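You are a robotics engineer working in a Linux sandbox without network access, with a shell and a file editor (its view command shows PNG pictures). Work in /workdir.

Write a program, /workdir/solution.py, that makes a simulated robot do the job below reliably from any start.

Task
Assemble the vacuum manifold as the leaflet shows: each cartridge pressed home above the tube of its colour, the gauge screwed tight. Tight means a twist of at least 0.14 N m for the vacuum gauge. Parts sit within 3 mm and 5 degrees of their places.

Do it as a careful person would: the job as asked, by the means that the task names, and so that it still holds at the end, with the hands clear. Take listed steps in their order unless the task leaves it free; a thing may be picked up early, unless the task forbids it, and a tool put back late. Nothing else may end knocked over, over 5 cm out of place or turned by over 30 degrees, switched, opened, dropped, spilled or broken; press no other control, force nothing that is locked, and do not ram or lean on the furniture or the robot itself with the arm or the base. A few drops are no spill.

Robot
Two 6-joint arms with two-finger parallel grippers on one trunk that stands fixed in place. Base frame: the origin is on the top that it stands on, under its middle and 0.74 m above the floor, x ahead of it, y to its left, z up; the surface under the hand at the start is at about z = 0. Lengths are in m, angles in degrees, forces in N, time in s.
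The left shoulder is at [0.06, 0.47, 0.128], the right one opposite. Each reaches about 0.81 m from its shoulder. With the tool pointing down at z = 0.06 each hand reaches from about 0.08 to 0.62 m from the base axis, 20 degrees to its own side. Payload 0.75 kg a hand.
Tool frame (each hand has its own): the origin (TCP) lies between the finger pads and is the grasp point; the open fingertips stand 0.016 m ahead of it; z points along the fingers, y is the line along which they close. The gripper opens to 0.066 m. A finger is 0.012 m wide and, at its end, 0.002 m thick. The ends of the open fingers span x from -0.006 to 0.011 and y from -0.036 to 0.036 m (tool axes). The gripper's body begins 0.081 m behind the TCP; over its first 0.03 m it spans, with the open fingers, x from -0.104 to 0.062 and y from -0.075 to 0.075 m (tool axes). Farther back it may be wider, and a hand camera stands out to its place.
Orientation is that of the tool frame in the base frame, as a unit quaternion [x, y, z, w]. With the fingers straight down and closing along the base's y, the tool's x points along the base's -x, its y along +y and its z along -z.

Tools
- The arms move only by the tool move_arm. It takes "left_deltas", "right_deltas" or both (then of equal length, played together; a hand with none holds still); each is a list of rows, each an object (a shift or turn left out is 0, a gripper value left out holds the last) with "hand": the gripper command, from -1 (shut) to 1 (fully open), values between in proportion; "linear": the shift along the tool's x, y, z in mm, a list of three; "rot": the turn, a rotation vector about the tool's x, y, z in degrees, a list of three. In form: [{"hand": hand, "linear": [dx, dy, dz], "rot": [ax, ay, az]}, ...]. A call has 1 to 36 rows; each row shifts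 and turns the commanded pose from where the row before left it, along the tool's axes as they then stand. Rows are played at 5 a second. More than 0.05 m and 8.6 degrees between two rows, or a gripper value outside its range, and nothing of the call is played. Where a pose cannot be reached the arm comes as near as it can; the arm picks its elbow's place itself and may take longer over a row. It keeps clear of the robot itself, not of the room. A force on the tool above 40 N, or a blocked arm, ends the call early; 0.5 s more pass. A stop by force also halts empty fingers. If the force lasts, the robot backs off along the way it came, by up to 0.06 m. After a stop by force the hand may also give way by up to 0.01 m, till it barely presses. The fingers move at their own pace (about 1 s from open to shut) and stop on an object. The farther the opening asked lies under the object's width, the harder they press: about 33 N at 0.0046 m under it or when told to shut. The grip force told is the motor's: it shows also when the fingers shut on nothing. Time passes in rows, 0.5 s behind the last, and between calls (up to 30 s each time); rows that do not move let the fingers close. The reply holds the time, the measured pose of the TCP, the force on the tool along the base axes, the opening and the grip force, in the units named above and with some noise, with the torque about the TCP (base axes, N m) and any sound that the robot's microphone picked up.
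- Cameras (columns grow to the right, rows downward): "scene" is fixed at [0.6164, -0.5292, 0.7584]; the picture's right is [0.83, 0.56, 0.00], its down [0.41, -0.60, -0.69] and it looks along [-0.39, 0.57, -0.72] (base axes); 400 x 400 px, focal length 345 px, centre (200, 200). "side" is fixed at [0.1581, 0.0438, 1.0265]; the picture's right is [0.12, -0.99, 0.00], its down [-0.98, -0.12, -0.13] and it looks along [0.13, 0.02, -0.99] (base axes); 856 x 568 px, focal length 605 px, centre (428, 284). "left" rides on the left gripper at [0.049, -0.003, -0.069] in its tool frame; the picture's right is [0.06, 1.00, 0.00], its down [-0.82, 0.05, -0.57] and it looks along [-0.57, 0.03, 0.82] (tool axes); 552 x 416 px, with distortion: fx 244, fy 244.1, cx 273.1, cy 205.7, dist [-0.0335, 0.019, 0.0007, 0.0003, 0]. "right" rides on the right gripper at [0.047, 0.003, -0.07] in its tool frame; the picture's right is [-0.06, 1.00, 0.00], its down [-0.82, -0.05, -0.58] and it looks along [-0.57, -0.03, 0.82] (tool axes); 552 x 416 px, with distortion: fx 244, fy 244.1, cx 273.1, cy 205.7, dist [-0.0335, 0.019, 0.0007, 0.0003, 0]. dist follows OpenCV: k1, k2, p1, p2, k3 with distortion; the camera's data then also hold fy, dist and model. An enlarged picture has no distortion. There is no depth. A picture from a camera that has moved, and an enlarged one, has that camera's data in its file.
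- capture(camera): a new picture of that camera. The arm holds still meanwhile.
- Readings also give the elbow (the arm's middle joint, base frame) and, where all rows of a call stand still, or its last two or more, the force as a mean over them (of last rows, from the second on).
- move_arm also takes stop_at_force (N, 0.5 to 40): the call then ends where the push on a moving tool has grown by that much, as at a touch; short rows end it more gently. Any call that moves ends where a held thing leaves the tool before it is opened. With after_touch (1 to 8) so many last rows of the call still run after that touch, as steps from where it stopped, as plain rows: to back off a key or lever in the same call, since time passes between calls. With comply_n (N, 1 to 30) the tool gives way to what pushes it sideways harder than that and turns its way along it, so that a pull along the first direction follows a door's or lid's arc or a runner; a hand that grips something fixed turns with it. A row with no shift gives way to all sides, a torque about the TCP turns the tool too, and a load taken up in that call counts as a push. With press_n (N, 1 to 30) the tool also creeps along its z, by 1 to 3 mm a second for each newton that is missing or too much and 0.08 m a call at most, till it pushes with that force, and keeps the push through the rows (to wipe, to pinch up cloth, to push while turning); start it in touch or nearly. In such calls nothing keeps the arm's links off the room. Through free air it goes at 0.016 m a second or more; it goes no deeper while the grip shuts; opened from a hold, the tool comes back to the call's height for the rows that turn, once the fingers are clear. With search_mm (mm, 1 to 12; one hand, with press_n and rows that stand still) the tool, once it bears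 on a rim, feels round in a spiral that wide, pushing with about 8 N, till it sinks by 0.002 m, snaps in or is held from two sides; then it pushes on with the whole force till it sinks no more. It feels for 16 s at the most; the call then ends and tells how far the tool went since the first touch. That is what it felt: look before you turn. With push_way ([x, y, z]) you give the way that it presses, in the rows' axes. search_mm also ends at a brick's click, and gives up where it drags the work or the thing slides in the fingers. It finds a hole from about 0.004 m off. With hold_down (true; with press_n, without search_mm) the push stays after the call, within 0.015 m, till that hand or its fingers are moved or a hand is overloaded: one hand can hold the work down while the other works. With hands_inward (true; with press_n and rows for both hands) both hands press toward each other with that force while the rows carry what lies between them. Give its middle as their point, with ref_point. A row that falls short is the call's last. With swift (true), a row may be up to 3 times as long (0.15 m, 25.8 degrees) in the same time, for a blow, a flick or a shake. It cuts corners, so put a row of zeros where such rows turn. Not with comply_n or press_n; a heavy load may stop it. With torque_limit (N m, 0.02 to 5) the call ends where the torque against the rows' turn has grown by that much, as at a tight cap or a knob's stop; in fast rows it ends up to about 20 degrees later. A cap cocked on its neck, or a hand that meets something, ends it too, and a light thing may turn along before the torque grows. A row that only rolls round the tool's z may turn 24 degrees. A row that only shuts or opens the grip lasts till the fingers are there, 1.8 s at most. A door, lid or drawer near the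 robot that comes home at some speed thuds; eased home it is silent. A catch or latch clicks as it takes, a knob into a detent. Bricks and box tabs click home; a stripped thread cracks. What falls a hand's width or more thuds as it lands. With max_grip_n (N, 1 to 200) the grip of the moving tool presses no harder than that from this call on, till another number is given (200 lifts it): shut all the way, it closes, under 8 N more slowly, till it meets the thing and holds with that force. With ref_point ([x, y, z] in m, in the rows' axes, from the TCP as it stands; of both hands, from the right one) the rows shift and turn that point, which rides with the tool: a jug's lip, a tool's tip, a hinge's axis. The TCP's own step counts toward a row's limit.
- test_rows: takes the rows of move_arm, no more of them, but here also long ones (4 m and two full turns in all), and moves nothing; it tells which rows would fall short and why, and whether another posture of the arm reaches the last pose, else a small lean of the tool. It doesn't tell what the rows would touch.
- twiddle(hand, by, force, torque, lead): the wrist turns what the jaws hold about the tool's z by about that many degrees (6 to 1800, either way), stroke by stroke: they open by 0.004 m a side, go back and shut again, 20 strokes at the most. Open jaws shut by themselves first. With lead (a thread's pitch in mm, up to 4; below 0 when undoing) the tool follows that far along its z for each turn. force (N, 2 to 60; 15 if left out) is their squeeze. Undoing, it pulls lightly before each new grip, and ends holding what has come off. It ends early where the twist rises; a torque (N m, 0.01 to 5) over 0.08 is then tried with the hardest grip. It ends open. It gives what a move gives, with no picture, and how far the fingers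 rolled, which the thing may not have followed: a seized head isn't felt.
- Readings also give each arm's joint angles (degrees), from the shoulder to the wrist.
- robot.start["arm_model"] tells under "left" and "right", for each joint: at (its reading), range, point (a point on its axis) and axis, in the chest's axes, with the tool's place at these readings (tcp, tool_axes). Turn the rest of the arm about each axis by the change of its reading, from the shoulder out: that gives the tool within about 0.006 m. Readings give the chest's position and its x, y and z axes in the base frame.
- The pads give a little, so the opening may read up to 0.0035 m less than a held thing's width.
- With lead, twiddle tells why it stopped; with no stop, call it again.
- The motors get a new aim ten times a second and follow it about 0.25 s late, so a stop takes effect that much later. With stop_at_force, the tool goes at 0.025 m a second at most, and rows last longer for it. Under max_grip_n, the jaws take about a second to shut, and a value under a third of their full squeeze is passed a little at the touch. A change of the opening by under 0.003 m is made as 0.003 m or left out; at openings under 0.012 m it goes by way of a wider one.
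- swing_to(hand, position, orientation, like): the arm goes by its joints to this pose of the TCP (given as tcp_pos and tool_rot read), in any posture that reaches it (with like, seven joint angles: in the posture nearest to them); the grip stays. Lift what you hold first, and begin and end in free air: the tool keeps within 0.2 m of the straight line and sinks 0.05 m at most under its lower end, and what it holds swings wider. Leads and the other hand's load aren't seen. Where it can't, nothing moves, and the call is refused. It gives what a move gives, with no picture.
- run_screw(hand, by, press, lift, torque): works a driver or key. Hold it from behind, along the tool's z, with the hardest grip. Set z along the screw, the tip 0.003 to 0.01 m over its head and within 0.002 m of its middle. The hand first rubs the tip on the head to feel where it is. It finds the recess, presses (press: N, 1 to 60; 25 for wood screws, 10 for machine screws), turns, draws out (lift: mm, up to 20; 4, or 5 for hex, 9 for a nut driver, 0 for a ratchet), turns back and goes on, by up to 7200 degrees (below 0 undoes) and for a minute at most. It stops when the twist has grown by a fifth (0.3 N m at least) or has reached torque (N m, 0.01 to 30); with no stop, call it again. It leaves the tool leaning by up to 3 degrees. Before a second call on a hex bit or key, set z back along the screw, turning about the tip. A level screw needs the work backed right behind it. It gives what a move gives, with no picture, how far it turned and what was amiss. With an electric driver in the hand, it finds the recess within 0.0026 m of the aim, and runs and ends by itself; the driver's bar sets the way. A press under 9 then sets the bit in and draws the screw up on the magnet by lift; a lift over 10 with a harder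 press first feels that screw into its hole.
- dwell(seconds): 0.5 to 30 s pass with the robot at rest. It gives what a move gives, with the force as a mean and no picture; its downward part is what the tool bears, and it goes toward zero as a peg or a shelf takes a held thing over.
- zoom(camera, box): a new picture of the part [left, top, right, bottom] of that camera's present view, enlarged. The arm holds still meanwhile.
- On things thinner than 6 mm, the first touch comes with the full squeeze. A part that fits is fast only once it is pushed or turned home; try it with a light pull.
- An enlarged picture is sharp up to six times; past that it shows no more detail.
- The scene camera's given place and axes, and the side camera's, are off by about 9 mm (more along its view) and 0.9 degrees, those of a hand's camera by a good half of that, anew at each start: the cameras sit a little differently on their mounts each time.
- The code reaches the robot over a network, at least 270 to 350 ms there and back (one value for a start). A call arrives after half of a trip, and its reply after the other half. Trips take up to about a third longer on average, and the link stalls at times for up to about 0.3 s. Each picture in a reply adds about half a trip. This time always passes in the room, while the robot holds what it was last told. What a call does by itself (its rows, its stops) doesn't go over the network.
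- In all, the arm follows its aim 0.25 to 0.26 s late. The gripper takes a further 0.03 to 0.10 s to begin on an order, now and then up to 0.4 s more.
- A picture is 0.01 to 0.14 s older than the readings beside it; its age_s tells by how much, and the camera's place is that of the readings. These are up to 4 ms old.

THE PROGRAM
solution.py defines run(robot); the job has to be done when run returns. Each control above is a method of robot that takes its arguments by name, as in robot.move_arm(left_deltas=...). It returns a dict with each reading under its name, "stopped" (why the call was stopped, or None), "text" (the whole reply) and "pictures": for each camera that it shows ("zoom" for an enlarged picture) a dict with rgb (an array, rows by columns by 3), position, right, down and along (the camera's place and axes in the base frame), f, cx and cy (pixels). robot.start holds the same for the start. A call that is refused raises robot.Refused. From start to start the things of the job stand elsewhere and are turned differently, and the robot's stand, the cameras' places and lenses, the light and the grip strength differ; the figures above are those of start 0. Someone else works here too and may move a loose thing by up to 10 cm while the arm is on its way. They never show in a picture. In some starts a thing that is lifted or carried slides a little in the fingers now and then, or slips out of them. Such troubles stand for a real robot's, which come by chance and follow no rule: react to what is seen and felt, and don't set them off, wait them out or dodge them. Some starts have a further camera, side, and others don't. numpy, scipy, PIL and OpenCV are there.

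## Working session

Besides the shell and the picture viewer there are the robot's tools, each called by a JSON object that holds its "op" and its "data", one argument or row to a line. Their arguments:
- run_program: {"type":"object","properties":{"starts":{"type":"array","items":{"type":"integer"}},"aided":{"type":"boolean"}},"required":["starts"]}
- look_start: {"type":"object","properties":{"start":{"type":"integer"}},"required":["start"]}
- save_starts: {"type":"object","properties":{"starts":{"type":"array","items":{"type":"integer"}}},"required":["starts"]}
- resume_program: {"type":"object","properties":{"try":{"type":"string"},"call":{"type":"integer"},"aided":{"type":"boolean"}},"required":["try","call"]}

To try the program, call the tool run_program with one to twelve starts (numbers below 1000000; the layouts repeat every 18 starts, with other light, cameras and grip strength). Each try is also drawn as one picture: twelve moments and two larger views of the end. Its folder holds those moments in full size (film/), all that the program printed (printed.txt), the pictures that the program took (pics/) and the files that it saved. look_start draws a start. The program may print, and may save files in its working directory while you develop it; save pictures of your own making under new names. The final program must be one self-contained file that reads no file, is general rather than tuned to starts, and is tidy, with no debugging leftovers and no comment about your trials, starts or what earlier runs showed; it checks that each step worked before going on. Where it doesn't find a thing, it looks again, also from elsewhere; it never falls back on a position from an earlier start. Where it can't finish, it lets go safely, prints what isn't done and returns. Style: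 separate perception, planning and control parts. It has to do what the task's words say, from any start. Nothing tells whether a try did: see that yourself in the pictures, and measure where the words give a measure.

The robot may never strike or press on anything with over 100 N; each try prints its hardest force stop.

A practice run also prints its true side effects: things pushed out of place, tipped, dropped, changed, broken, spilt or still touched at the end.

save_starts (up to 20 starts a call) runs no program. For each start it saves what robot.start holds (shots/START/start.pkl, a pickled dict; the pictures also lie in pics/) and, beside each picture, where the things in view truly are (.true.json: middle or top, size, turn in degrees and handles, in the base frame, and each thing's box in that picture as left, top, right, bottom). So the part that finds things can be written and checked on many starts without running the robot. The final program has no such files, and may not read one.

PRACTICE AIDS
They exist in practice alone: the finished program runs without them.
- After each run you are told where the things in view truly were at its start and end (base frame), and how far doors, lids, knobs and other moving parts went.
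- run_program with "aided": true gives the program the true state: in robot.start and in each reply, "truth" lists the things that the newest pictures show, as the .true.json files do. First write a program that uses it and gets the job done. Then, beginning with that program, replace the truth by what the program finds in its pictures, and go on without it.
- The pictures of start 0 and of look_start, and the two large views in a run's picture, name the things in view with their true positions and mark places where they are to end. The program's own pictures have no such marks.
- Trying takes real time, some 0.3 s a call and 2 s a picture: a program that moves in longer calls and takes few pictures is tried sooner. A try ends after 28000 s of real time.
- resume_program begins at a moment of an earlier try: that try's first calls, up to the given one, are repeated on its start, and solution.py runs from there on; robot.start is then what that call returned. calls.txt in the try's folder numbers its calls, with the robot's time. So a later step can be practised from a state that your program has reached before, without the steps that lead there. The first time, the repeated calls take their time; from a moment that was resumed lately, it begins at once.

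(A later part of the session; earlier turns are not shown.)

```bash
cd /workdir; cat src/c_vision.py src/d_world.py
```

```text
# =============================================================================
# Perception, part 1: finding a shape's pose in one picture
# =============================================================================

# How each colour looks in sun, light and shade: middle and spread of its redness, blueness and
# log brightness, all against the table's colour.
LOOKS = [
    (TABLE, (0.00, 0.00, 0.03), (0.030, 0.040, 0.35)), (TABLE, (0.05, -0.025, 0.38), (0.035, 0.045, 0.28)),
    (TABLE, (-0.03, -0.06, -0.35), (0.035, 0.080, 0.30)),
    (WHITE, (0.105, 0.075, 0.60), (0.04, 0.05, 0.35)), (WHITE, (0.15, 0.08, 0.85), (0.04, 0.07, 0.30)),
    (WHITE, (0.085, 0.03, 0.15), (0.035, 0.06, 0.35)),
    (GREY, (0.11, 0.075, 0.22), (0.035, 0.045, 0.40)), (GREY, (0.15, 0.05, 0.55), (0.035, 0.06, 0.35)),
    (GREY, (0.11, 0.03, -0.20), (0.035, 0.05, 0.30)),
    (BLACK, (0.06, 0.01, -0.78), (0.07, 0.10, 0.45)), (BLACK, (0.08, -0.25, -1.60), (0.18, 0.40, 0.60)),
    (DARK, (0.00, -0.20, -2.00), (0.50, 0.80, 1.00)),
    (WOOD, (0.215, -0.13, 0.18), (0.06, 0.11, 0.45)), (WOOD, (0.24, -0.40, -0.30), (0.08, 0.25, 0.40)),
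    (BRASS, (0.16, -0.14, 0.25), (0.06, 0.13, 0.50)), (BRASS, (0.19, -0.50, -0.30), (0.10, 0.35, 0.60)),
    (RED, (0.55, -0.05, -0.10), (0.20, 0.20, 0.60)), (RED, (0.58, -0.50, -0.65), (0.22, 0.35, 0.60)),
    (YELLOW, (0.18, -0.35, 0.25), (0.05, 0.22, 0.40)), (YELLOW, (0.22, -0.70, -0.10), (0.08, 0.28, 0.60)),
    (BLUE, (-0.15, 0.32, -0.10), (0.20, 0.12, 0.55)), (BLUE, (-0.35, 0.35, -0.70), (0.35, 0.15, 0.70))]


def colour_features(rgb, table_rgb):
    red, green, blue = np.moveaxis(rgb / table_rgb, -1, 0) + np.float32(0.04)
    return np.stack([(red - green) / (red + green), (blue - green) / (blue + green),
                     np.log((red + green + blue) / 3)], -1)


class View:
    """A picture, its lens, and how much each pixel looks like each colour."""

    def __init__(self, picture):
        self.rgb = picture["rgb"]
        self.size = np.array(self.rgb.shape[1::-1])
        self.focal = picture["f"]
        self.centre = np.array([picture["cx"], picture["cy"]]) - 0.5
        self.distortion = np.array(picture.get("dist", np.zeros(5)), float)
        self.soft = cv2.GaussianBlur(self.rgb.astype(np.float32), (0, 0), 0.7)
        self.tones = np.sqrt(self.soft / 255)
        self.clear = np.ones(self.rgb.shape[:2], np.uint8)
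        self.likeness = None

    def project(self, points):
        x, y = np.moveaxis(np.clip(points[..., :2] / np.maximum(points[..., 2:], 1e-3), -3, 3), -1, 0)
        k1, k2, p1, p2, _ = self.distortion
        r2 = x * x + y * y
        scale = 1 + r2 * (k1 + k2 * r2) + 2 * (p1 * y + p2 * x)
        return np.stack([x * scale + p2 * r2, y * scale + p1 * r2], -1) * self.focal + self.centre

    def rays(self, pixels):
        flat = cv2.undistortPoints(((pixels - self.centre) / self.focal)[None], np.eye(3), self.distortion)
        return np.column_stack([flat.reshape(-1, 2), np.ones(len(pixels))])

    def cover(self, corners):
        """Leaves out the pixels that a convex body hides."""
        corners = corners[corners[:, 2] > 0.004]
        if len(corners) > 2:
            cv2.fillConvexPoly(self.clear, cv2.convexHull(self.project(corners).round().astype(np.int32)), 0)

    def cover_spheres(self, balls):
        balls = balls[balls[:, 2] > 2 * balls[:, 3]]
        for (_, _, depth, radius), pixel in zip(balls, self.project(balls[:, :3])):
            cv2.circle(self.clear, pixel.astype(int).tolist(), int(self.focal * radius / depth) + 1, 0, -1)

    def nearest(self, pixels):
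        return tuple(np.clip(pixels[..., i] + 0.5, 0, self.size[i] - 1).astype(int) for i in (1, 0))

    def shows(self, pixels):
        inside = ((pixels > 2) & (pixels < self.size - 3)).all(-1)
        return inside & (self.clear[self.nearest(pixels)] > 0)

    def classify(self, table_rgb):
        features = np.moveaxis(colour_features(self.soft, np.float32(table_rgb)), -1, 0).copy()
        self.likeness = np.zeros((ANY + 1, *self.clear.shape), np.float32)
        for colour, middle, spread in LOOKS:
            far = sum(((feature - m) / s) ** 2 for feature, m, s in zip(features, middle, spread)) / 1.5
            self.likeness[colour] = np.maximum(self.likeness[colour], 1 / (1 + far * far * far))

    def like(self, colours, pixels):
        return self.likeness[(colours, *self.nearest(pixels))]


class Outline:
    """Points on a shape's visible edges, with the way across each edge and the colours on its two sides."""

    def __init__(self, points, across, behind, ahead):
        self.points, self.across, self.behind, self.ahead = points, across, behind, ahead

    def __len__(self):
        return len(self.points)

    def __getitem__(self, chosen):
        return Outline(self.points[chosen], self.across[chosen], self.behind[chosen], self.ahead[chosen])


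def outline_of(shape, others, eye, up, pixel_angle):
    """The outline of a shape among other solids, all in the shape's frame. Steep flat faces are
    lit too unevenly to be told by colour, so their edges count only beside a better face."""
    shape = shape[shape.colours != GLASS]
    scene = shape + others[others.colours != GLASS]
    distance = np.linalg.norm(shape.frames[0, :3, 3] - eye)
    spacing = max(5 * pixel_angle * distance, shape.halves.max() / 30, 1.5 * MM)
    points, tangents = shape.edges(eye, spacing)
    rays = points - eye
    ranges = np.linalg.norm(rays, axis=1)
    across = np.cross(rays, tangents) / ranges[:, None]
    seen = ((1 - scene.cast(eye, points)[0]) * ranges < 0.6 * MM) & (np.linalg.norm(across, axis=1) > 0.2)
    points, across, ranges = points[seen], unit(across[seen]), ranges[seen]
    colours, telling = [], np.zeros(len(points), bool)
    for side in (-1, 1):
        reach, index, normal = scene.cast(eye, points + side * across * (pixel_angle * ranges)[:, None])
        steep = normal.any(1) & (normal @ up < 0.3) & ~np.isin(scene.colours[index], (BLACK, VAGUE))
        colours.append(np.where(steep | np.isinf(reach), ANY, scene.colours[index]))
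        telling |= (index < len(shape)) & (colours[-1] != ANY)
    return Outline(points, across, *colours)[telling & (colours[0] != colours[1]) & (np.maximum(*colours) < VAGUE)]


def finger_outline(gap, eye):
    """The three edges that frame each fingertip, as the hand's own camera sees them."""
    def corner(back, i, j):
        xs, ys, z = finger_section(back * MM, gap)
        return np.array([xs[i], ys[j], z])

    pieces = [segment(corner(*a), corner(*b), spacing * MM) for a, b, spacing in (
        ((3, 1, 1), (33, 1, 1), 2.3), ((0, 1, 0), (0, 0, 0), 1.4), ((4, 0, 0), (40, 0, 0), 2.7))]
    sides = np.array([[1, 1, 1], [1, -1, 1]])
    points, tangents = (np.vstack([piece[k] * side for side in sides for piece in pieces]) for k in (0, 1))
    core = np.column_stack([0 * points[:, 0], np.sign(points[:, 1]) * (gap / 2 + 4 * MM), 0 * points[:, 0]])
    across = unit(np.cross(points - eye, tangents))
    across *= np.sign((across * (points - core)).sum(1, keepdims=True))
    return Outline(points, across, np.full(len(points), DARK), np.full(len(points), ANY))


def in_picture(view, outline, T):
    """The outline's pixels, the way across its edges there, and how a twist of the shape moves them that way."""
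    P = apply(T, outline.points)
    pixels = view.project(P)
    plane = outline.across @ T[:3, :3].T
    lean = np.linalg.norm(plane[:, :2], axis=1, keepdims=True)
    gain = view.focal / (np.maximum(P[:, 2:], 1e-3) * lean)
    return pixels, plane[:, :2] / lean, gain * np.hstack([outline.across, np.cross(outline.points, outline.across)])


def agreement(view, outline, pixels, across, width):
    """From -1 to 1 for each point: whether the colours change across it as they should."""
    behind, ahead = pixels - across * width, pixels + across * width
    change = (view.like(outline.behind, behind) - view.like(outline.behind, ahead)
              + view.like(outline.ahead, ahead) - view.like(outline.ahead, behind))
    return change / (1 + ((outline.behind != ANY) & (outline.ahead != ANY))) * view.shows(pixels)


def align_roughly(view, outline, T, covariance, rng):
    """The twist that best lays the outline on the picture's colours, by sampling ever more narrowly."""
    outline = outline[rng.permutation(len(outline))[:160]]
    _, across, moves = in_picture(view, outline, T)
    mean, weight = np.zeros(6), np.linalg.inv(covariance)
    covariance = covariance * 2.25
    widest = max(2.0, 3 * MM * view.focal / np.linalg.norm(T[:3, 3]))
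    for _ in range(6):
        blur = np.sqrt(((moves @ covariance) * moves).sum(1).mean())
        twists = np.vstack([mean, rng.multivariate_normal(mean, covariance, 400, method="cholesky")])
        moved = outline.points @ Rotation.from_rotvec(twists[:, 3:]).as_matrix().transpose(0, 2, 1)
        pixels = view.project(apply(T, moved + twists[:, None, :3]))
        score = agreement(view, outline, pixels, across, np.clip(blur, 1.5, widest)).mean(1)
        best = twists[np.argsort(0.002 * ((twists @ weight) * twists).sum(1) - score)[:25]]
        mean, covariance = best.mean(0), 0.85 * np.cov(best.T) + 0.15 * covariance
    return mean


def find_edges(view, outline, pixels, across, reach, leniency=0.15):
    """How far across from each pixel the fitting edge lies, and how sure that is (0 to 1).
    The leniency is what an edge still counts for with a wrong colour beside it."""
    steps = np.arange(-int(2 * reach) - 3, int(2 * reach) + 4) / 2
    track = pixels[:, None] + steps[:, None] * across[:, None]
    tones = cv2.remap(view.tones, track.astype(np.float32), None, cv2.INTER_CUBIC, borderMode=cv2.BORDER_REPLICATE)
    slope = np.linalg.norm(tones[:, 2:] - tones[:, :-2], axis=2)
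    before, middle, after = slope[:, :-2], slope[:, 1:-1], slope[:, 2:]
    track, steps = track[:, 2:-2], steps[2:-2]
    score = np.minimum(middle / 0.03, 1) ** 2 * (middle >= before) * (middle > after) * view.shows(track)
    rank = score * np.sqrt(middle) * np.exp(-0.7 * (steps / reach) ** 2)
    for colours, side in ((outline.behind, -1), (outline.ahead, 1)):
        like = [view.like(colours[:, None], track + side * width * across[:, None]) for width in (1.5, 3)]
        wrong = np.where(colours[:, None] == ANY, 0, 1 - np.maximum(*like))
        score, rank = score * (1 - (1 - leniency) * wrong), rank * (1 - 0.85 * wrong)
    chosen = np.arange(len(pixels)), rank.argmax(1)
    a, b, c = before[chosen], middle[chosen], after[chosen]
    return steps[chosen[1]] + 0.25 * np.clip((a - c) / (a - 2 * b + c - 1e-9), -2, 2), score[chosen]


class Fit:
    """A shape's pose in the camera's frame, with what the picture alone says about it."""

    def __init__(self, T, information, pull, quality, count):
        self.T, self.information, self.pull, self.quality, self.count = T, information, pull, quality, count


def fit_shape(view, outline_from, guess, covariance, rng, leniency=0.15):
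    """Fits a pose to the picture's edges, starting from a guess with this covariance.
    outline_from(T) gives the outline at a pose. None if too little of the shape is in view."""
    def in_view(T):
        outline = outline_from(T)
        return outline[view.shows(view.project(apply(T, outline.points)))]

    outline = in_view(guess)
    if len(outline) < 16:
        return None
    T = guess @ step(align_roughly(view, outline, guess, covariance, rng))
    outline = in_view(T)
    if len(outline) < 16:
        return None
    grain = max(1.0, 0.3 * MM * view.focal / np.median(apply(T, outline.points)[:, 2]))
    prior = np.linalg.inv(covariance)
    for reach in (3.5, 2.5, 2.0, 2.0):
        pixels, across, moves = in_picture(view, outline, T)
        offsets, sureness = find_edges(view, outline, pixels, across, reach * grain, leniency)
        away, twist = twist_of(inverse(guess) @ T), np.zeros(6)
        for _ in range(3):
            misses = (offsets - moves @ twist) / grain
            weights = sureness / (1 + (misses / (0.35 * reach)) ** 2) * min(1, 40 / len(outline)) / (0.6 * grain) ** 2
            information, pull = (moves.T * weights) @ moves, (moves.T * weights) @ offsets
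            twist = np.linalg.solve(information + prior, pull - prior @ away)
        T = T @ step(twist)
    matched = sureness * np.exp(-(misses / 1.3) ** 2)
    weakest = eigvalsh((across.T * matched) @ across + np.eye(2), across.T @ across + np.eye(2))[0]
    quality = (matched.mean() + weakest) / 2
    return Fit(T, information, pull - information @ twist, quality, len(outline))


def scan(view, camera, shape, rest, middle, radius, yaws, keep=3):
    """Likely poses of a shape that lies on the table as in `rest`, anywhere within the radius of
    the middle and turned by any of the yaws. The shape's top edges are slid over flattened maps."""
    cell, shape = 3 * MM, shape.placed(rest)
    extent = shape.halves.max()
    outline = outline_of(shape, box(500, 500, (-30, 0), TABLE), np.array([0.01, 0.01, 5.0]), EZ, 1e-4)
    outline = outline[np.linspace(0, len(outline) - 1, 70).astype(int)]
    width = np.clip(extent / 20, 3 * MM, 8 * MM)
    margin = int((np.linalg.norm(outline.points[:, :2], axis=1).max() + width) / cell) + 2
    low, high = np.maximum(middle - radius, TABLE_AREA[0]), np.minimum(middle + radius, TABLE_AREA[1])
    count = np.maximum((high - low) / cell, 1).astype(int)
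    grid = low + cell * (np.stack(np.mgrid[:count[0] + 2 * margin, :count[1] + 2 * margin], -1) - margin)

    @functools.cache
    def pixels_at(level):
        points = np.dstack([grid, np.full(grid.shape[:2], level * 0.008)])
        pixels = view.project(apply(inverse(camera), points))
        return view.nearest(pixels), view.shows(pixels)

    @functools.cache
    def flattened(colour, level):
        where, shown = pixels_at(level)
        return np.where(shown, view.likeness[colour][where], np.float32(0.5))

    marks = [(point + side * way * width * unit(across * [1, 1, 0]), colour, way)
             for point, across, *colours in zip(outline.points, outline.across, outline.behind, outline.ahead)
             for side, colour in zip((-1, 1), colours) if colour not in (ANY, TABLE) for way in (1, -1)]
    spots = np.array([spot for spot, _, _ in marks])
    scores = np.zeros((len(yaws), *count), np.float32)
    for score, yaw in zip(scores, yaws):
        cells = np.round(spots @ rotation(EZ * yaw).T[:, :2] / cell).astype(int) + margin
        for (i, j), (spot, colour, way) in zip(cells, marks):
            patch = flattened(colour, round(spot[2] / 0.008))[i:i + count[0], j:j + count[1]]
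            (np.add if way > 0 else np.subtract)(score, patch, out=score)
    found = []
    for _ in range(keep):
        k, i, j = np.unravel_index(scores.argmax(), scores.shape)
        if scores[k, i, j] < 0.08 * len(marks):
            break
        found.append(flat_pose(*(low + cell * np.array([i, j])), yaws[k]) @ rest)
        near = int(0.6 * extent / cell) + 3
        scores[np.abs(wrap(yaws - yaws[k])) < 40 * DEG, max(i - near, 0):i + near, max(j - near, 0):j + near] = 0
    return found


# =============================================================================
# Perception, part 2: one estimate of the arms' errors and of all things' places
#
# Whatever is seen hangs on a chain of links from the table, and so does each camera. The
# links' unknowns are fitted to all sightings at once, so every picture also calibrates its arm.
# =============================================================================

def spread_of(shift, angle):
    """Six spreads from a shift in mm and an angle in degrees, each one number or three."""
    return np.r_[np.broadcast_to(shift, 3) * MM, np.broadcast_to(angle, 3) * DEG]


class Unknown:
    """Numbers that are fitted to the pictures, each expected near zero within its spread."""

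    def __init__(self, spread):
        self.spread = np.asarray(spread, float)
        self.value = np.zeros(len(self.spread))


class Placement(Unknown):
    """A pose in a parent's frame that may be off along the parent's axes and about a pivot."""

    def __init__(self, T, spread, pivot=None):
        super().__init__(spread)
        self.T, self.pivot = T, T[:3, 3] if pivot is None else pivot

    def local(self):
        R = rotation(self.value[3:])
        return pose(self.pivot + self.value[:3] + R @ (self.T[:3, 3] - self.pivot), R @ self.T[:3, :3])

    def extend(self, parent, slopes):
        slopes[self] = slope = np.zeros((6, 6))
        slope[:3, :3] = slope[3:, 3:] = parent[:3, :3]
        slope[:3, 3:] = crossing(apply(parent, self.pivot + self.value[:3])) @ parent[:3, :3]
        return parent @ self.local()


class Posture:
    """A hand's arm at one reading of its joints."""

    def __init__(self, hand, reading):
        self.hand, self.reading, self.terms = hand, reading, hand.error_terms(reading)

    def joints(self):
        return self.reading + self.terms @ self.hand.errors.value

    def extend(self, parent, slopes):
        T, axes, points = self.hand.kinematics.chain(self.joints())
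        slopes[self.hand.errors] = np.hstack([np.cross(points, axes), axes]).T @ self.terms
        return T


def follow(chain):
    """The pose at a chain's end, and how each unknown moves it (as a twist about the origin)."""
    T, slopes = np.eye(4), {}
    for link in chain:
        T = link.extend(T, slopes)
    return T, slopes


def relate(viewer, target):
    """A target's pose in a viewer's frame, and how each unknown twists it in its own frame."""
    (A, viewer_slopes), (B, slopes) = viewer, target
    into = np.kron(np.eye(2), B[:3, :3].T)
    into[:3, 3:] = -B[:3, :3].T @ crossing(B[:3, 3])
    return inverse(A) @ B, {unknown: into @ (slopes.get(unknown, 0) - viewer_slopes.get(unknown, 0))
                            for unknown in {**slopes, **viewer_slopes}}


class Hand:
    """What is known of one arm and its hand: the joints' errors, the camera's mount, the present state.
    What the joints' errors leave unexplained is a wobble that holds only near the present posture."""

    def __init__(self, name, start):
        self.name = name
        self.kinematics = Kinematics(start["arm_model"][name], np.array(start["chest position"]))
        self.errors = Unknown(np.array([1.5, 0.8, 0.8, 3, 2, 2.2, 0.06, 0.06, 0.6, 0.4]) * DEG)
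        self.mount = Placement(inverse(tool_pose(start, name)) @ camera_pose(start["pictures"][name]),
                               spread_of((4, 4, 6), 0.35))
        self.lens = View(start["pictures"][name])
        self.table_rgb = None
        self.gap = start[name + "_finger_gap"]
        self.posture = Posture(self, self.kinematics.solve(tool_pose(start, name)))
        self.wobbles, self.wobbled_at = (), None

    def error_terms(self, reading):
        """How the errors turn the joints: an offset for each, and some give under the arm's weight."""
        return np.hstack([np.eye(6), np.diag(self.kinematics.gravity(reading))[:, 1:5]])

    def reading_for(self, joints):
        return joints - self.error_terms(joints) @ self.errors.value

    def add_wobble(self):
        if self.wobbled_at is not self.posture:
            self.wobbles += (Placement(np.eye(4), spread_of(0.3, 0.08) if self.wobbles else spread_of(0.7, 0.2)),)
            self.wobbled_at = self.posture

    def wobble(self):
        return follow(self.wobbles)[0]

    def chain(self):
        return self.posture, *self.wobbles

    def joints(self):
        return self.posture.joints()

    def pose(self):
        return self.kinematics.forward(self.joints()) @ self.wobble()

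    def spheres(self, q):
        T, _, joints = self.kinematics.chain(q)
        return np.vstack([arm_spheres(joints), placed_spheres(T, hand_spheres(round(self.gap, 3)))])


def tool_pose(reply, name):
    return pose(reply[name + "_tcp_pos"], Rotation.from_quat(reply[name + "_tool_rot"]).as_matrix())


def camera_pose(picture):
    axes = np.column_stack([picture["right"], picture["down"], picture["along"]])
    return pose(picture["position"], Rotation.from_matrix(axes).as_matrix())


class Thing:
    """A thing of the job. Its parent is the table (None), another thing or a hand."""

    def __init__(self, name, shape, rests=(np.eye(4),), grasps=(), is_round=False, exactness=1.0):
        self.name, self.shape, self.rests, self.grasps = name, shape, rests, grasps
        self.is_round, self.exactness = is_round, exactness
        self.middle = (shape.corners().min(0) + shape.corners().max(0)) / 2
        self.parent = self.placement = self.width = self.last_pose = None

    def known(self):
        return self.placement is not None and (not isinstance(self.parent, Thing) or self.parent.known())

    def chain(self):
        return (*(self.parent.chain() if self.parent else ()), self.placement)

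    def pose(self):
        return (self.parent.pose() if self.parent else np.eye(4)) @ self.placement.local()

    def solids(self):
        return self.shape.placed(self.pose())

    def rides_on(self, other):
        return self is other or isinstance(self.parent, Thing) and self.parent.rides_on(other)

    def put(self, parent, local, spread, pivot=None):
        self.parent = parent
        self.placement = Placement(local, spread, apply(local, self.middle) if pivot is None else pivot)

    def lose(self):
        self.last_pose, self.parent, self.placement = self.pose(), None, None

    def loosen(self, spread):
        """Allows for the thing having shifted since it was last seen."""
        self.put(self.parent, self.placement.local(), spread, PAD if isinstance(self.parent, Hand) else None)

    def family(self):
        """The things that this one rests on, from the table up, and itself."""
        return [*(self.parent.family() if isinstance(self.parent, Thing) else ()), self]


class Sighting:
    """A fit between two chains. No fit is trusted beyond what the shapes' sizes are good for."""

    def __init__(self, camera, target, fit, exactness=1.0):
        self.camera, self.target, self.T = camera, target, fit.T
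        soften = np.linalg.inv(np.eye(6) + fit.information * (spread_of(0.15, 0.1) / exactness) ** 2)
        self.information = soften @ fit.information
        self.middle = np.linalg.solve(self.information + np.diag(spread_of(50, 50) ** -2), soften @ fit.pull)

    def miss(self, T):
        return twist_of(inverse(self.T) @ T) - self.middle


class World:
    """The things, the hands and the fit over all sightings. The newest sightings are weighed anew
    at every step; older ones are folded into fixed normal equations."""

    RECENT = 50

    def __init__(self, hands, things):
        self.hands, self.things = hands, things
        self.sightings, self.columns, self.factor = [], {}, None
        self.normal, self.pull = np.zeros((0, 0)), np.zeros(0)

    def solids(self, *left_out):
        """The table and all on it, but for these things, what rides on them and what is held."""
        return joined([TABLE_TOP, POLE] + [
            thing.solids() for thing in self.things
            if thing.known() and thing.parent not in self.hands and not any(map(thing.rides_on, left_out))])

    def other(self, hand):
        return self.hands[hand is self.hands[0]]

    def held_by(self, hand):
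        return next((thing for thing in self.things if thing.parent is hand and thing.known()), None)

    def expect(self, camera, target):
        """The pose of one chain's end as seen from another's, and its covariance."""
        T, slopes = relate(follow(camera), follow(target))
        covariance = np.diag(spread_of(0.05, 0.02) ** 2)
        fitted = np.zeros((6, len(self.pull)))
        for unknown, slope in slopes.items():
            slope = slope * unknown.spread
            if unknown in self.columns:
                fitted[:, self.columns[unknown]] = slope
            else:
                covariance += slope @ slope.T
        return T, covariance + (fitted @ cho_solve(self.factor, fitted.T, check_finite=False) if self.factor else 0)

    def surprise(self, sighting):
        """How many spreads a sighting lies from what was expected."""
        T, covariance = self.expect(sighting.camera, sighting.target)
        miss, information = sighting.miss(T), sighting.information
        return np.sqrt(abs(miss @ np.linalg.solve(np.eye(6) + information @ covariance, information @ miss)))

    def add(self, sighting):
        for unknown in {**follow(sighting.camera)[1], **follow(sighting.target)[1]}:
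            if unknown not in self.columns:
                size, count = len(self.pull), len(unknown.value)
                self.columns[unknown] = np.arange(size, size + count)
                self.normal, self.pull = np.pad(self.normal, (0, count)), np.pad(self.pull, (0, count))
                self.normal[size:, size:] = np.eye(count)
        self.sightings.append(sighting)
        if len(self.sightings) > self.RECENT:
            self.enter([self.sightings.pop(0)], self.normal, self.pull)
        for attempt in range(5):
            if self.improve(trusted=sighting if attempt == 0 else None) < 1 * DEG:
                break

    def enter(self, sightings, normal, pull, trusted=None):
        """Adds sightings to normal equations, in units of the spreads; those that disagree lose weight."""
        ends = functools.cache(follow)
        for sighting in sightings:
            T, slopes = relate(ends(sighting.camera), ends(sighting.target))
            slope = np.hstack([slope * unknown.spread for unknown, slope in slopes.items()])
            columns = np.concatenate([self.columns[unknown] for unknown in slopes])
            miss = sighting.miss(T)
            weight = 1 if sighting is trusted else 1 / (1 + miss @ sighting.information @ miss / 16)
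            weighted = weight * slope.T @ sighting.information
            normal[np.ix_(columns, columns)] += weighted @ slope
            pull[columns] += weighted @ (sum(slope @ unknown.value for unknown, slope in slopes.items()) - miss)

    def improve(self, trusted):
        """One Gauss-Newton step. Gives the largest change."""
        normal, pull = self.normal.copy(), self.pull.copy()
        self.enter(self.sightings, normal, pull, trusted)
        self.factor = cho_factor(normal, overwrite_a=True, check_finite=False)
        values, largest = cho_solve(self.factor, pull, check_finite=False), 0
        for unknown, columns in self.columns.items():
            value = values[columns] * unknown.spread
            unknown.value, largest = value, max(largest, np.abs(value - unknown.value).max())
        return largest
```

```bash
cd /workdir; cat src/e_eyes.py src/f_planning.py
```

```text
# =============================================================================
# Perception, part 3: taking pictures and finding the things in them
# =============================================================================

class Shot:
    """A hand camera's picture with the chain that the camera hung on."""

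    def __init__(self, hand, view):
        self.hand, self.view, self.camera = hand, view, (*hand.chain(), hand.mount)
        self.seen = set()

    def pose(self):
        return follow(self.camera)[0]


class Eyes:
    GOOD_FIT = 0.5

    def __init__(self, robot, world):
        self.robot, self.world, self.rng = robot, world, np.random.default_rng(0)
        self.finger_fits = []

    def shoot(self, hand, close_on=None):
        """Takes a picture, enlarged around the given solids where that pays."""
        window = self.window(hand, close_on) if close_on else None
        if window:
            picture = self.robot.zoom(camera=hand.name, box=window)["pictures"]["zoom"]
        else:
            picture = self.robot.capture(camera=hand.name)["pictures"][hand.name]
        for moved in self.world.hands:
            if moved is hand or self.world.held_by(moved):
                moved.add_wobble()
        shot = Shot(hand, View(picture))
        self.balance(shot)
        if not window and hand.gap > 0.05 and not self.world.held_by(hand):
            self.see_fingers(shot)
        self.cover_robot(shot.view, hand, shot.pose())
        return shot

    def window(self, hand, solids):
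        corners = apply(inverse(hand.pose() @ hand.mount.local()), solids.corners())
        pixels, size = hand.lens.project(corners), hand.lens.size
        low, high = np.clip(pixels.min(0) - 15, 0, size), np.clip(pixels.max(0) + 15, 0, size)
        finest = hand.lens.focal * 0.25 * MM / np.median(np.linalg.norm(corners, axis=1))
        half = max(*((high - low) / size), finest, 1 / 6) * size / 2
        middle = np.clip((low + high) / 2, half, size - half)
        return np.r_[middle - half, middle + half].astype(int).tolist() if half[0] < 0.4 * size[0] else None

    def balance(self, shot):
        """Judges all colours against the table's, taken from the greenest pixels where it should show."""
        view, camera, hand = shot.view, shot.pose(), shot.hand
        pixels = (np.mgrid[0.02:1:0.03, 0.02:1:0.03].reshape(2, -1).T * view.size)
        targets = apply(camera, view.rays(pixels))
        reach, index, _ = self.world.solids().cast(camera[:3, 3], targets)
        spots = (camera[:3, 3] + (targets - camera[:3, 3]) * np.minimum(reach, 9)[:, None])[:, :2]
        rgb = view.soft[view.nearest(pixels)] + 1
        rgb = rgb[(index == 0) & ((spots > TABLE_AREA[0]) & (spots < TABLE_AREA[1])).all(1)
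                  & (rgb[:, 1] > 0.4 * np.percentile(rgb[:, 1], 80))]
        if len(rgb) > 30 or hand.table_rgb is None:
            greenness = rgb[:, 1] / rgb[:, 0]
            table = np.median(rgb[greenness >= np.percentile(greenness, 70)], 0)
            for _ in range(3):
                alike = (np.abs(colour_features(rgb, table)) < (0.05, 0.08, 0.6)).all(1)
                table = np.median(rgb[alike], 0) if alike.any() else table
            hand.table_rgb = table
        view.classify(hand.table_rgb)

    def cover_robot(self, view, hand, camera):
        """Leaves out the hand's own fingers, and of the other arm all that is not behind its load."""
        for hull in finger_hulls(hand.gap, 1.2 * MM):
            view.cover(apply(inverse(hand.mount.local()), hull))
        other = self.world.other(hand)
        tool = inverse(camera) @ other.pose()
        depth = apply(tool, PAD)[2] if self.world.held_by(other) else np.inf
        balls = placed_spheres(inverse(camera), other.spheres(other.joints()))
        view.cover_spheres(balls[(balls[:, 2] < depth) & (balls[:, 3] > 0)])
        for hull in finger_hulls(other.gap, 1.5 * MM):
            if 0.05 < apply(tool, hull)[:, 2].min() < depth:
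                view.cover(apply(tool, hull))

    def see_fingers(self, shot):
        """The open fingertips show how the camera sits on the hand."""
        if self.finger_fits.count(shot.hand) < 3:
            guess, covariance = self.world.expect((shot.hand.mount,), ())
            fit = fit_shape(shot.view, lambda T: finger_outline(shot.hand.gap, inverse(T)[:3, 3]),
                            guess, covariance, self.rng)
            if fit and fit.quality > 0.7:
                self.world.add(Sighting((shot.hand.mount,), (), fit))
                self.finger_fits.append(shot.hand)

    def outliner(self, view, thing, at):
        """A function that gives the thing's outline for a pose in the camera, were the thing at `at`."""
        here = thing.pose() if thing.known() else None
        others = [self.world.solids(thing).placed(inverse(at))]
        for other in self.world.things:
            if other is not thing and other.known():
                if other.rides_on(thing):
                    others.append(other.solids().placed(inverse(here)))
                elif other.parent in self.world.hands:
                    others.append(other.solids().placed(inverse(at)))
        return lambda T: outline_of(thing.shape, joined(others), inverse(T)[:3, 3], at[2, :3], 1 / view.focal)

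    def track(self, shot, thing):
        """Fits a known thing near where it is expected. True if it is there."""
        if thing not in shot.seen and thing.known():
            guess, covariance = self.world.expect(shot.camera, thing.chain())
            if inverse(guess)[:3, 3] @ guess[2, :3] > thing.shape.halves.max():
                return False
            doubt = np.sqrt(np.trace(covariance[:3, :3]))
            if doubt > 0.012 and thing.parent is None:
                yaws = np.arange(-15, 16, 3) * DEG
                fits = self.fits_on_table(shot, thing, thing.pose(), 0.015 + 2 * doubt, yaws, keep=1)
            else:
                fits = [fit_shape(shot.view, self.outliner(shot.view, thing, thing.pose()),
                                  guess, covariance, self.rng, leniency=0.6)]
            for fit in fits:
                if fit and fit.quality > self.GOOD_FIT:
                    sighting = Sighting(shot.camera, thing.chain(), fit, thing.exactness)
                    if self.world.surprise(sighting) < 6:
                        self.world.add(sighting)
                        shot.seen.add(thing)
        return thing in shot.seen

    def share_in_view(self, shot, thing, T):
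        corners = apply(T, thing.shape[thing.shape.colours != GLASS].corners())
        return (shot.view.shows(shot.view.project(corners)) & (corners[:, 2] > 0.01)).mean()

    def fits_on_table(self, shot, thing, rest, radius, yaws, keep):
        """Fits from the best places of a scan, the best first."""
        camera, fits = shot.pose(), []
        middle = apply(rest, thing.middle)[:2]
        for place in scan(shot.view, camera, thing.shape, shifted(rest, -np.r_[middle, 0]), middle, radius, yaws, keep):
            guess, covariance = self.world.expect(shot.camera, (Placement(place, FREE_ON_TABLE),))
            sight, up = unit(inverse(guess)[:3, 3]), place[2, :3]
            pinned = np.zeros((6, 6))
            pinned[:3, :3] = (np.eye(3) - np.outer(sight, sight)) / (3 * MM) ** 2
            pinned[3:, 3:] = np.outer(up, up) / (4 * DEG) ** 2
            fits.append(fit_shape(shot.view, self.outliner(shot.view, thing, place), guess,
                                  np.linalg.inv(np.linalg.inv(covariance) + pinned), self.rng))
        return sorted(filter(None, fits), key=lambda fit: -fit.quality)

    def hues(self, shot, band, others):
        """How much of a round band is seen to be of each marking colour, from 0 to 1."""
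        camera, (radius, _, half) = shot.pose(), band.halves[0]
        grid = np.mgrid[-0.5:0.6:0.5, -0.5:0.6:0.5, -0.8:0.9:0.2].reshape(3, -1).T
        points = apply(band.frames[0], grid * (radius, radius, half))
        _, index, normal = (band + others[others.colours != GLASS]).cast(camera[:3, 3], points)
        pixels = shot.view.project(apply(inverse(camera), points))
        seen = (index == 0) & ~normal.any(1) & shot.view.shows(pixels)
        return {colour: (shot.view.like(colour, pixels) * seen).mean() for colour in PLACES}

    def is_plausible(self, shot, thing, fit):
        """Whether a fit shows the thing whole, in free space and with its own marking colour."""
        if fit.quality < self.GOOD_FIT or self.share_in_view(shot, thing, fit.T) < 0.8 * thing.exactness:
            return False
        T, others = shot.pose() @ fit.T, self.world.solids(thing)
        if others[1:].distances(apply(T, [thing.middle]))[0] < 4 * MM:
            return False
        band = thing.shape[np.isin(thing.shape.colours, list(PLACES))].placed(T)
        hues = self.hues(shot, band, others) if len(band) else None
        return not hues or hues[band.colours[0]] >= max(0.15, *hues.values())

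    def discover(self, shot, thing):
        """Searches the whole table for a thing. True if it is found beyond doubt."""
        middle = np.r_[TABLE_AREA.mean(0), 0]
        yaws = np.arange(0, 360, 10 if thing.is_round else 5) * DEG
        fits = [(fit, rest) for rest in thing.rests
                for fit in self.fits_on_table(shot, thing, shifted(rest, middle), 1.0, yaws, keep=3)]
        good = [(fit, rest) for fit, rest in fits if self.is_plausible(shot, thing, fit)]
        if not good:
            return False
        best, rest = max(good, key=lambda pair: pair[0].quality)
        for fit, _ in good if thing.is_round else fits:
            distance, angle = apart(fit.T, best.T)
            if (distance > 0.015 or not thing.is_round and angle > 20 * DEG) and fit.quality > best.quality - 0.06:
                return False
        thing.put(None, settled(shot.pose() @ best.T, rest), FREE_ON_TABLE)
        self.world.add(Sighting(shot.camera, thing.chain(), best, thing.exactness))
        shot.seen.add(thing)
        return True


FREE_ON_TABLE = spread_of((100, 100, 0.3), (0.15, 0.15, 30))


def settled(T, rest):
    """The pose nearest to T in which a thing rests on the table in the given way."""
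    D = T @ inverse(rest)
    return flat_pose(*D[:2, 3], np.arctan2(D[1, 0] - D[0, 1], D[0, 0] + D[1, 1])) @ rest


# =============================================================================
# Planning, part 1: postures, clearance and routes
# =============================================================================

def shortfall(value, good, poor):
    """A cost that is 0 while a value is good and 1 where it has become poor."""
    return max(0.0, (good - value) / (good - poor)) ** 2


def posture_for(hand, T):
    """The joint angles for a tool pose and how awkward they are; (None, inf) if out of reach."""
    q = hand.kinematics.solve(T)
    if q is None:
        return None, np.inf
    reading = q - hand.errors.value[:6]
    room, elbow, wrist = hand.kinematics.room(reading) / DEG, reading[2] / DEG, reading[4] / DEG
    if room < 3 or elbow < 26 or wrist < 12:
        return None, np.inf
    return q, (shortfall(room, 18, 5) + shortfall(elbow, 50, 30) + shortfall(wrist, 32, 15)
               + 0.4 * (q[3] / (90 * DEG)) ** 2 + 0.15 * (q[5] / np.pi) ** 2)


def parked(hand):
    side = np.sign(hand.kinematics.shoulder[1])
    return hand.kinematics.solve(tool_down(hand.kinematics.shoulder + (0.22, 0.07 * side, 0.16), np.pi))


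def surface_spheres(shape):
    """Points along a shape's edges, to stand for it while it is carried."""
    points = shape.edges(np.array([1.0, 0, 0]), 0.012)[0]
    return spheres(points[np.unique((points / 0.008).round(), axis=0, return_index=True)[1]], 0)


def sphere_gap(a, b):
    return (cdist(a[:, :3], b[:, :3]) - a[:, 3:] - b[:, 3]).min()


class Room:
    """The space that one arm has: among obstacles, with what it carries, and beside the other arm
    in any of the given postures (parked, if none are given)."""

    def __init__(self, world, hand, obstacles, load=None, beside=()):
        self.hand, self.obstacles = hand, obstacles[obstacles.halves[:, 2] > 0.1 * MM]
        self.load = np.zeros((0, 4)) if load is None else surface_spheres(load)
        other = world.other(hand)
        balls = np.vstack([other.spheres(q) for q in beside or [parked(other)]])
        self.other = np.vstack([balls[balls[:, 3] > 0], balls[balls[:, 3] == 0][::7]])
        self.bounds = np.column_stack([self.obstacles.frames[:, :3, 3], np.linalg.norm(self.obstacles.halves, axis=1)])

    def clearance(self, q, gap):
        T, _, joints = self.hand.kinematics.chain(q)
        links = arm_spheres(joints)
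        body = placed_spheres(T, np.vstack([self.load, hand_spheres(round(gap, 3))]))
        large = np.vstack([links[4:], body[body[:, 3] > 0]])
        least = min(sphere_gap(np.vstack([large, body[::6]]), self.other) - 0.01,
                    sphere_gap(body[::3], links[:6]), sphere_gap(body[-3:], links[7:11]) + 0.04)
        for balls in (large, body[body[:, 3] == 0]):
            near = (cdist(self.bounds[:, :3], balls[:, :3]) - balls[:, 3]).min(1) - self.bounds[:, 3] < 0.04
            if near.any():
                least = min(least, (self.obstacles[near].distances(balls[:, :3]) - balls[:, 3]).min())
        return min(least, 0.04)

    def route(self, start, goal, gap):
        """A smooth path of joint angles that keeps well clear of everything, or None."""
        ends = [min(self.clearance(q, gap) - 1.5 * MM, 0.02) for q in (start, goal)]
        rng, raised = np.random.default_rng(0), np.array([0, -1, -0.3, 0, 0.6, 0]) * DEG
        bends = [[start + (goal - start) * share + raised * height for share in shares]
                 for height in (0, 8, 16, 28, 45) for shares in ((0.3, 0.7), (0, 1), (0, 0, 1, 1))]
        bends += [[start + (goal - start) * share + raised * rng.uniform(0, 50) + rng.normal(0, 22 * DEG, 6) * noise
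                   for share, noise in ((0, 0.2), (0.3, 1), (0.7, 1), (1, 0.2))] for _ in range(250)]
        for bend in bends:
            path = bezier([start, *bend, goal], 48)
            if self.is_free(path, gap, ends):
                return path
        return None

    def is_free(self, path, gap, ends):
        kinematics, readings = self.hand.kinematics, path[1:-1] - self.hand.errors.value[:6]
        if min(map(kinematics.room, readings)) < 1 * DEG or (readings[:, [2, 4]] < [20 * DEG, 8 * DEG]).any():
            return False
        travel = np.r_[0, np.cumsum(np.linalg.norm(np.diff(path, axis=0) * [0.5, 0.5, 0.4, 0.15, 0.2, 0.08], axis=1))]
        needed = np.minimum(0.02, np.minimum(ends[0] + 0.1 * travel, ends[1] + 0.1 * (travel[-1] - travel)))
        order = sorted(range(1, len(path) - 1), key=lambda i: -(i & -i))
        return all(self.clearance(path[i], gap) >= needed[i] for i in order)


def hidden_share(eye, points, solids, balls):
    """The share of the points that solids or spheres hide from an eye."""
    rays, centres = points - eye, balls[:, :3] - eye
    shares = np.clip(centres @ rays.T / (rays * rays).sum(1), 0, 1)
    grazed = np.linalg.norm(centres[:, None] - shares[..., None] * rays, axis=2) < balls[:, 3:]
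    return (grazed.any(0) | (solids[solids.colours != GLASS].cast(eye, points)[0] < 0.97)).mean()


def bezier(points, count):
    shares = np.linspace(0, 1, count)[:, None, None]
    points = np.array(points)[None]
    while points.shape[1] > 1:
        points = points[:, :-1] * (1 - shares) + points[:, 1:] * shares
    return points[:, 0]


def straight(hand, A, B):
    """The joint angles along a straight line of the tool, or None if part of it is out of reach."""
    count = int(max(np.array(apart(A, B)) / (0.006, 2 * DEG))) + 2
    path = [hand.kinematics.solve(between(A, B, share)) for share in np.linspace(0, 1, count)]
    if any(q is None for q in path) or np.abs(np.diff(path, axis=0)).max() > 25 * DEG:
        return None


def looking_at(hand, spot, distance, bearing, slant, roll=0.0):
    """The tool pose from which the clear part of the picture shows a spot. The line of sight runs
    towards the bearing and slants from straight down; roll turns the hand about that line."""
    T = turn(EZ * bearing) @ turn(-EY * slant) @ turn(EZ * roll) @ tool_down((0, 0, 0), np.pi, -12 * DEG)
    sight = rotation(EZ * bearing) @ rotation(-EY * slant) @ -EZ
    return shifted(T, spot - distance * sight - T[:3, :3] @ hand.mount.T[:3, 3])
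```

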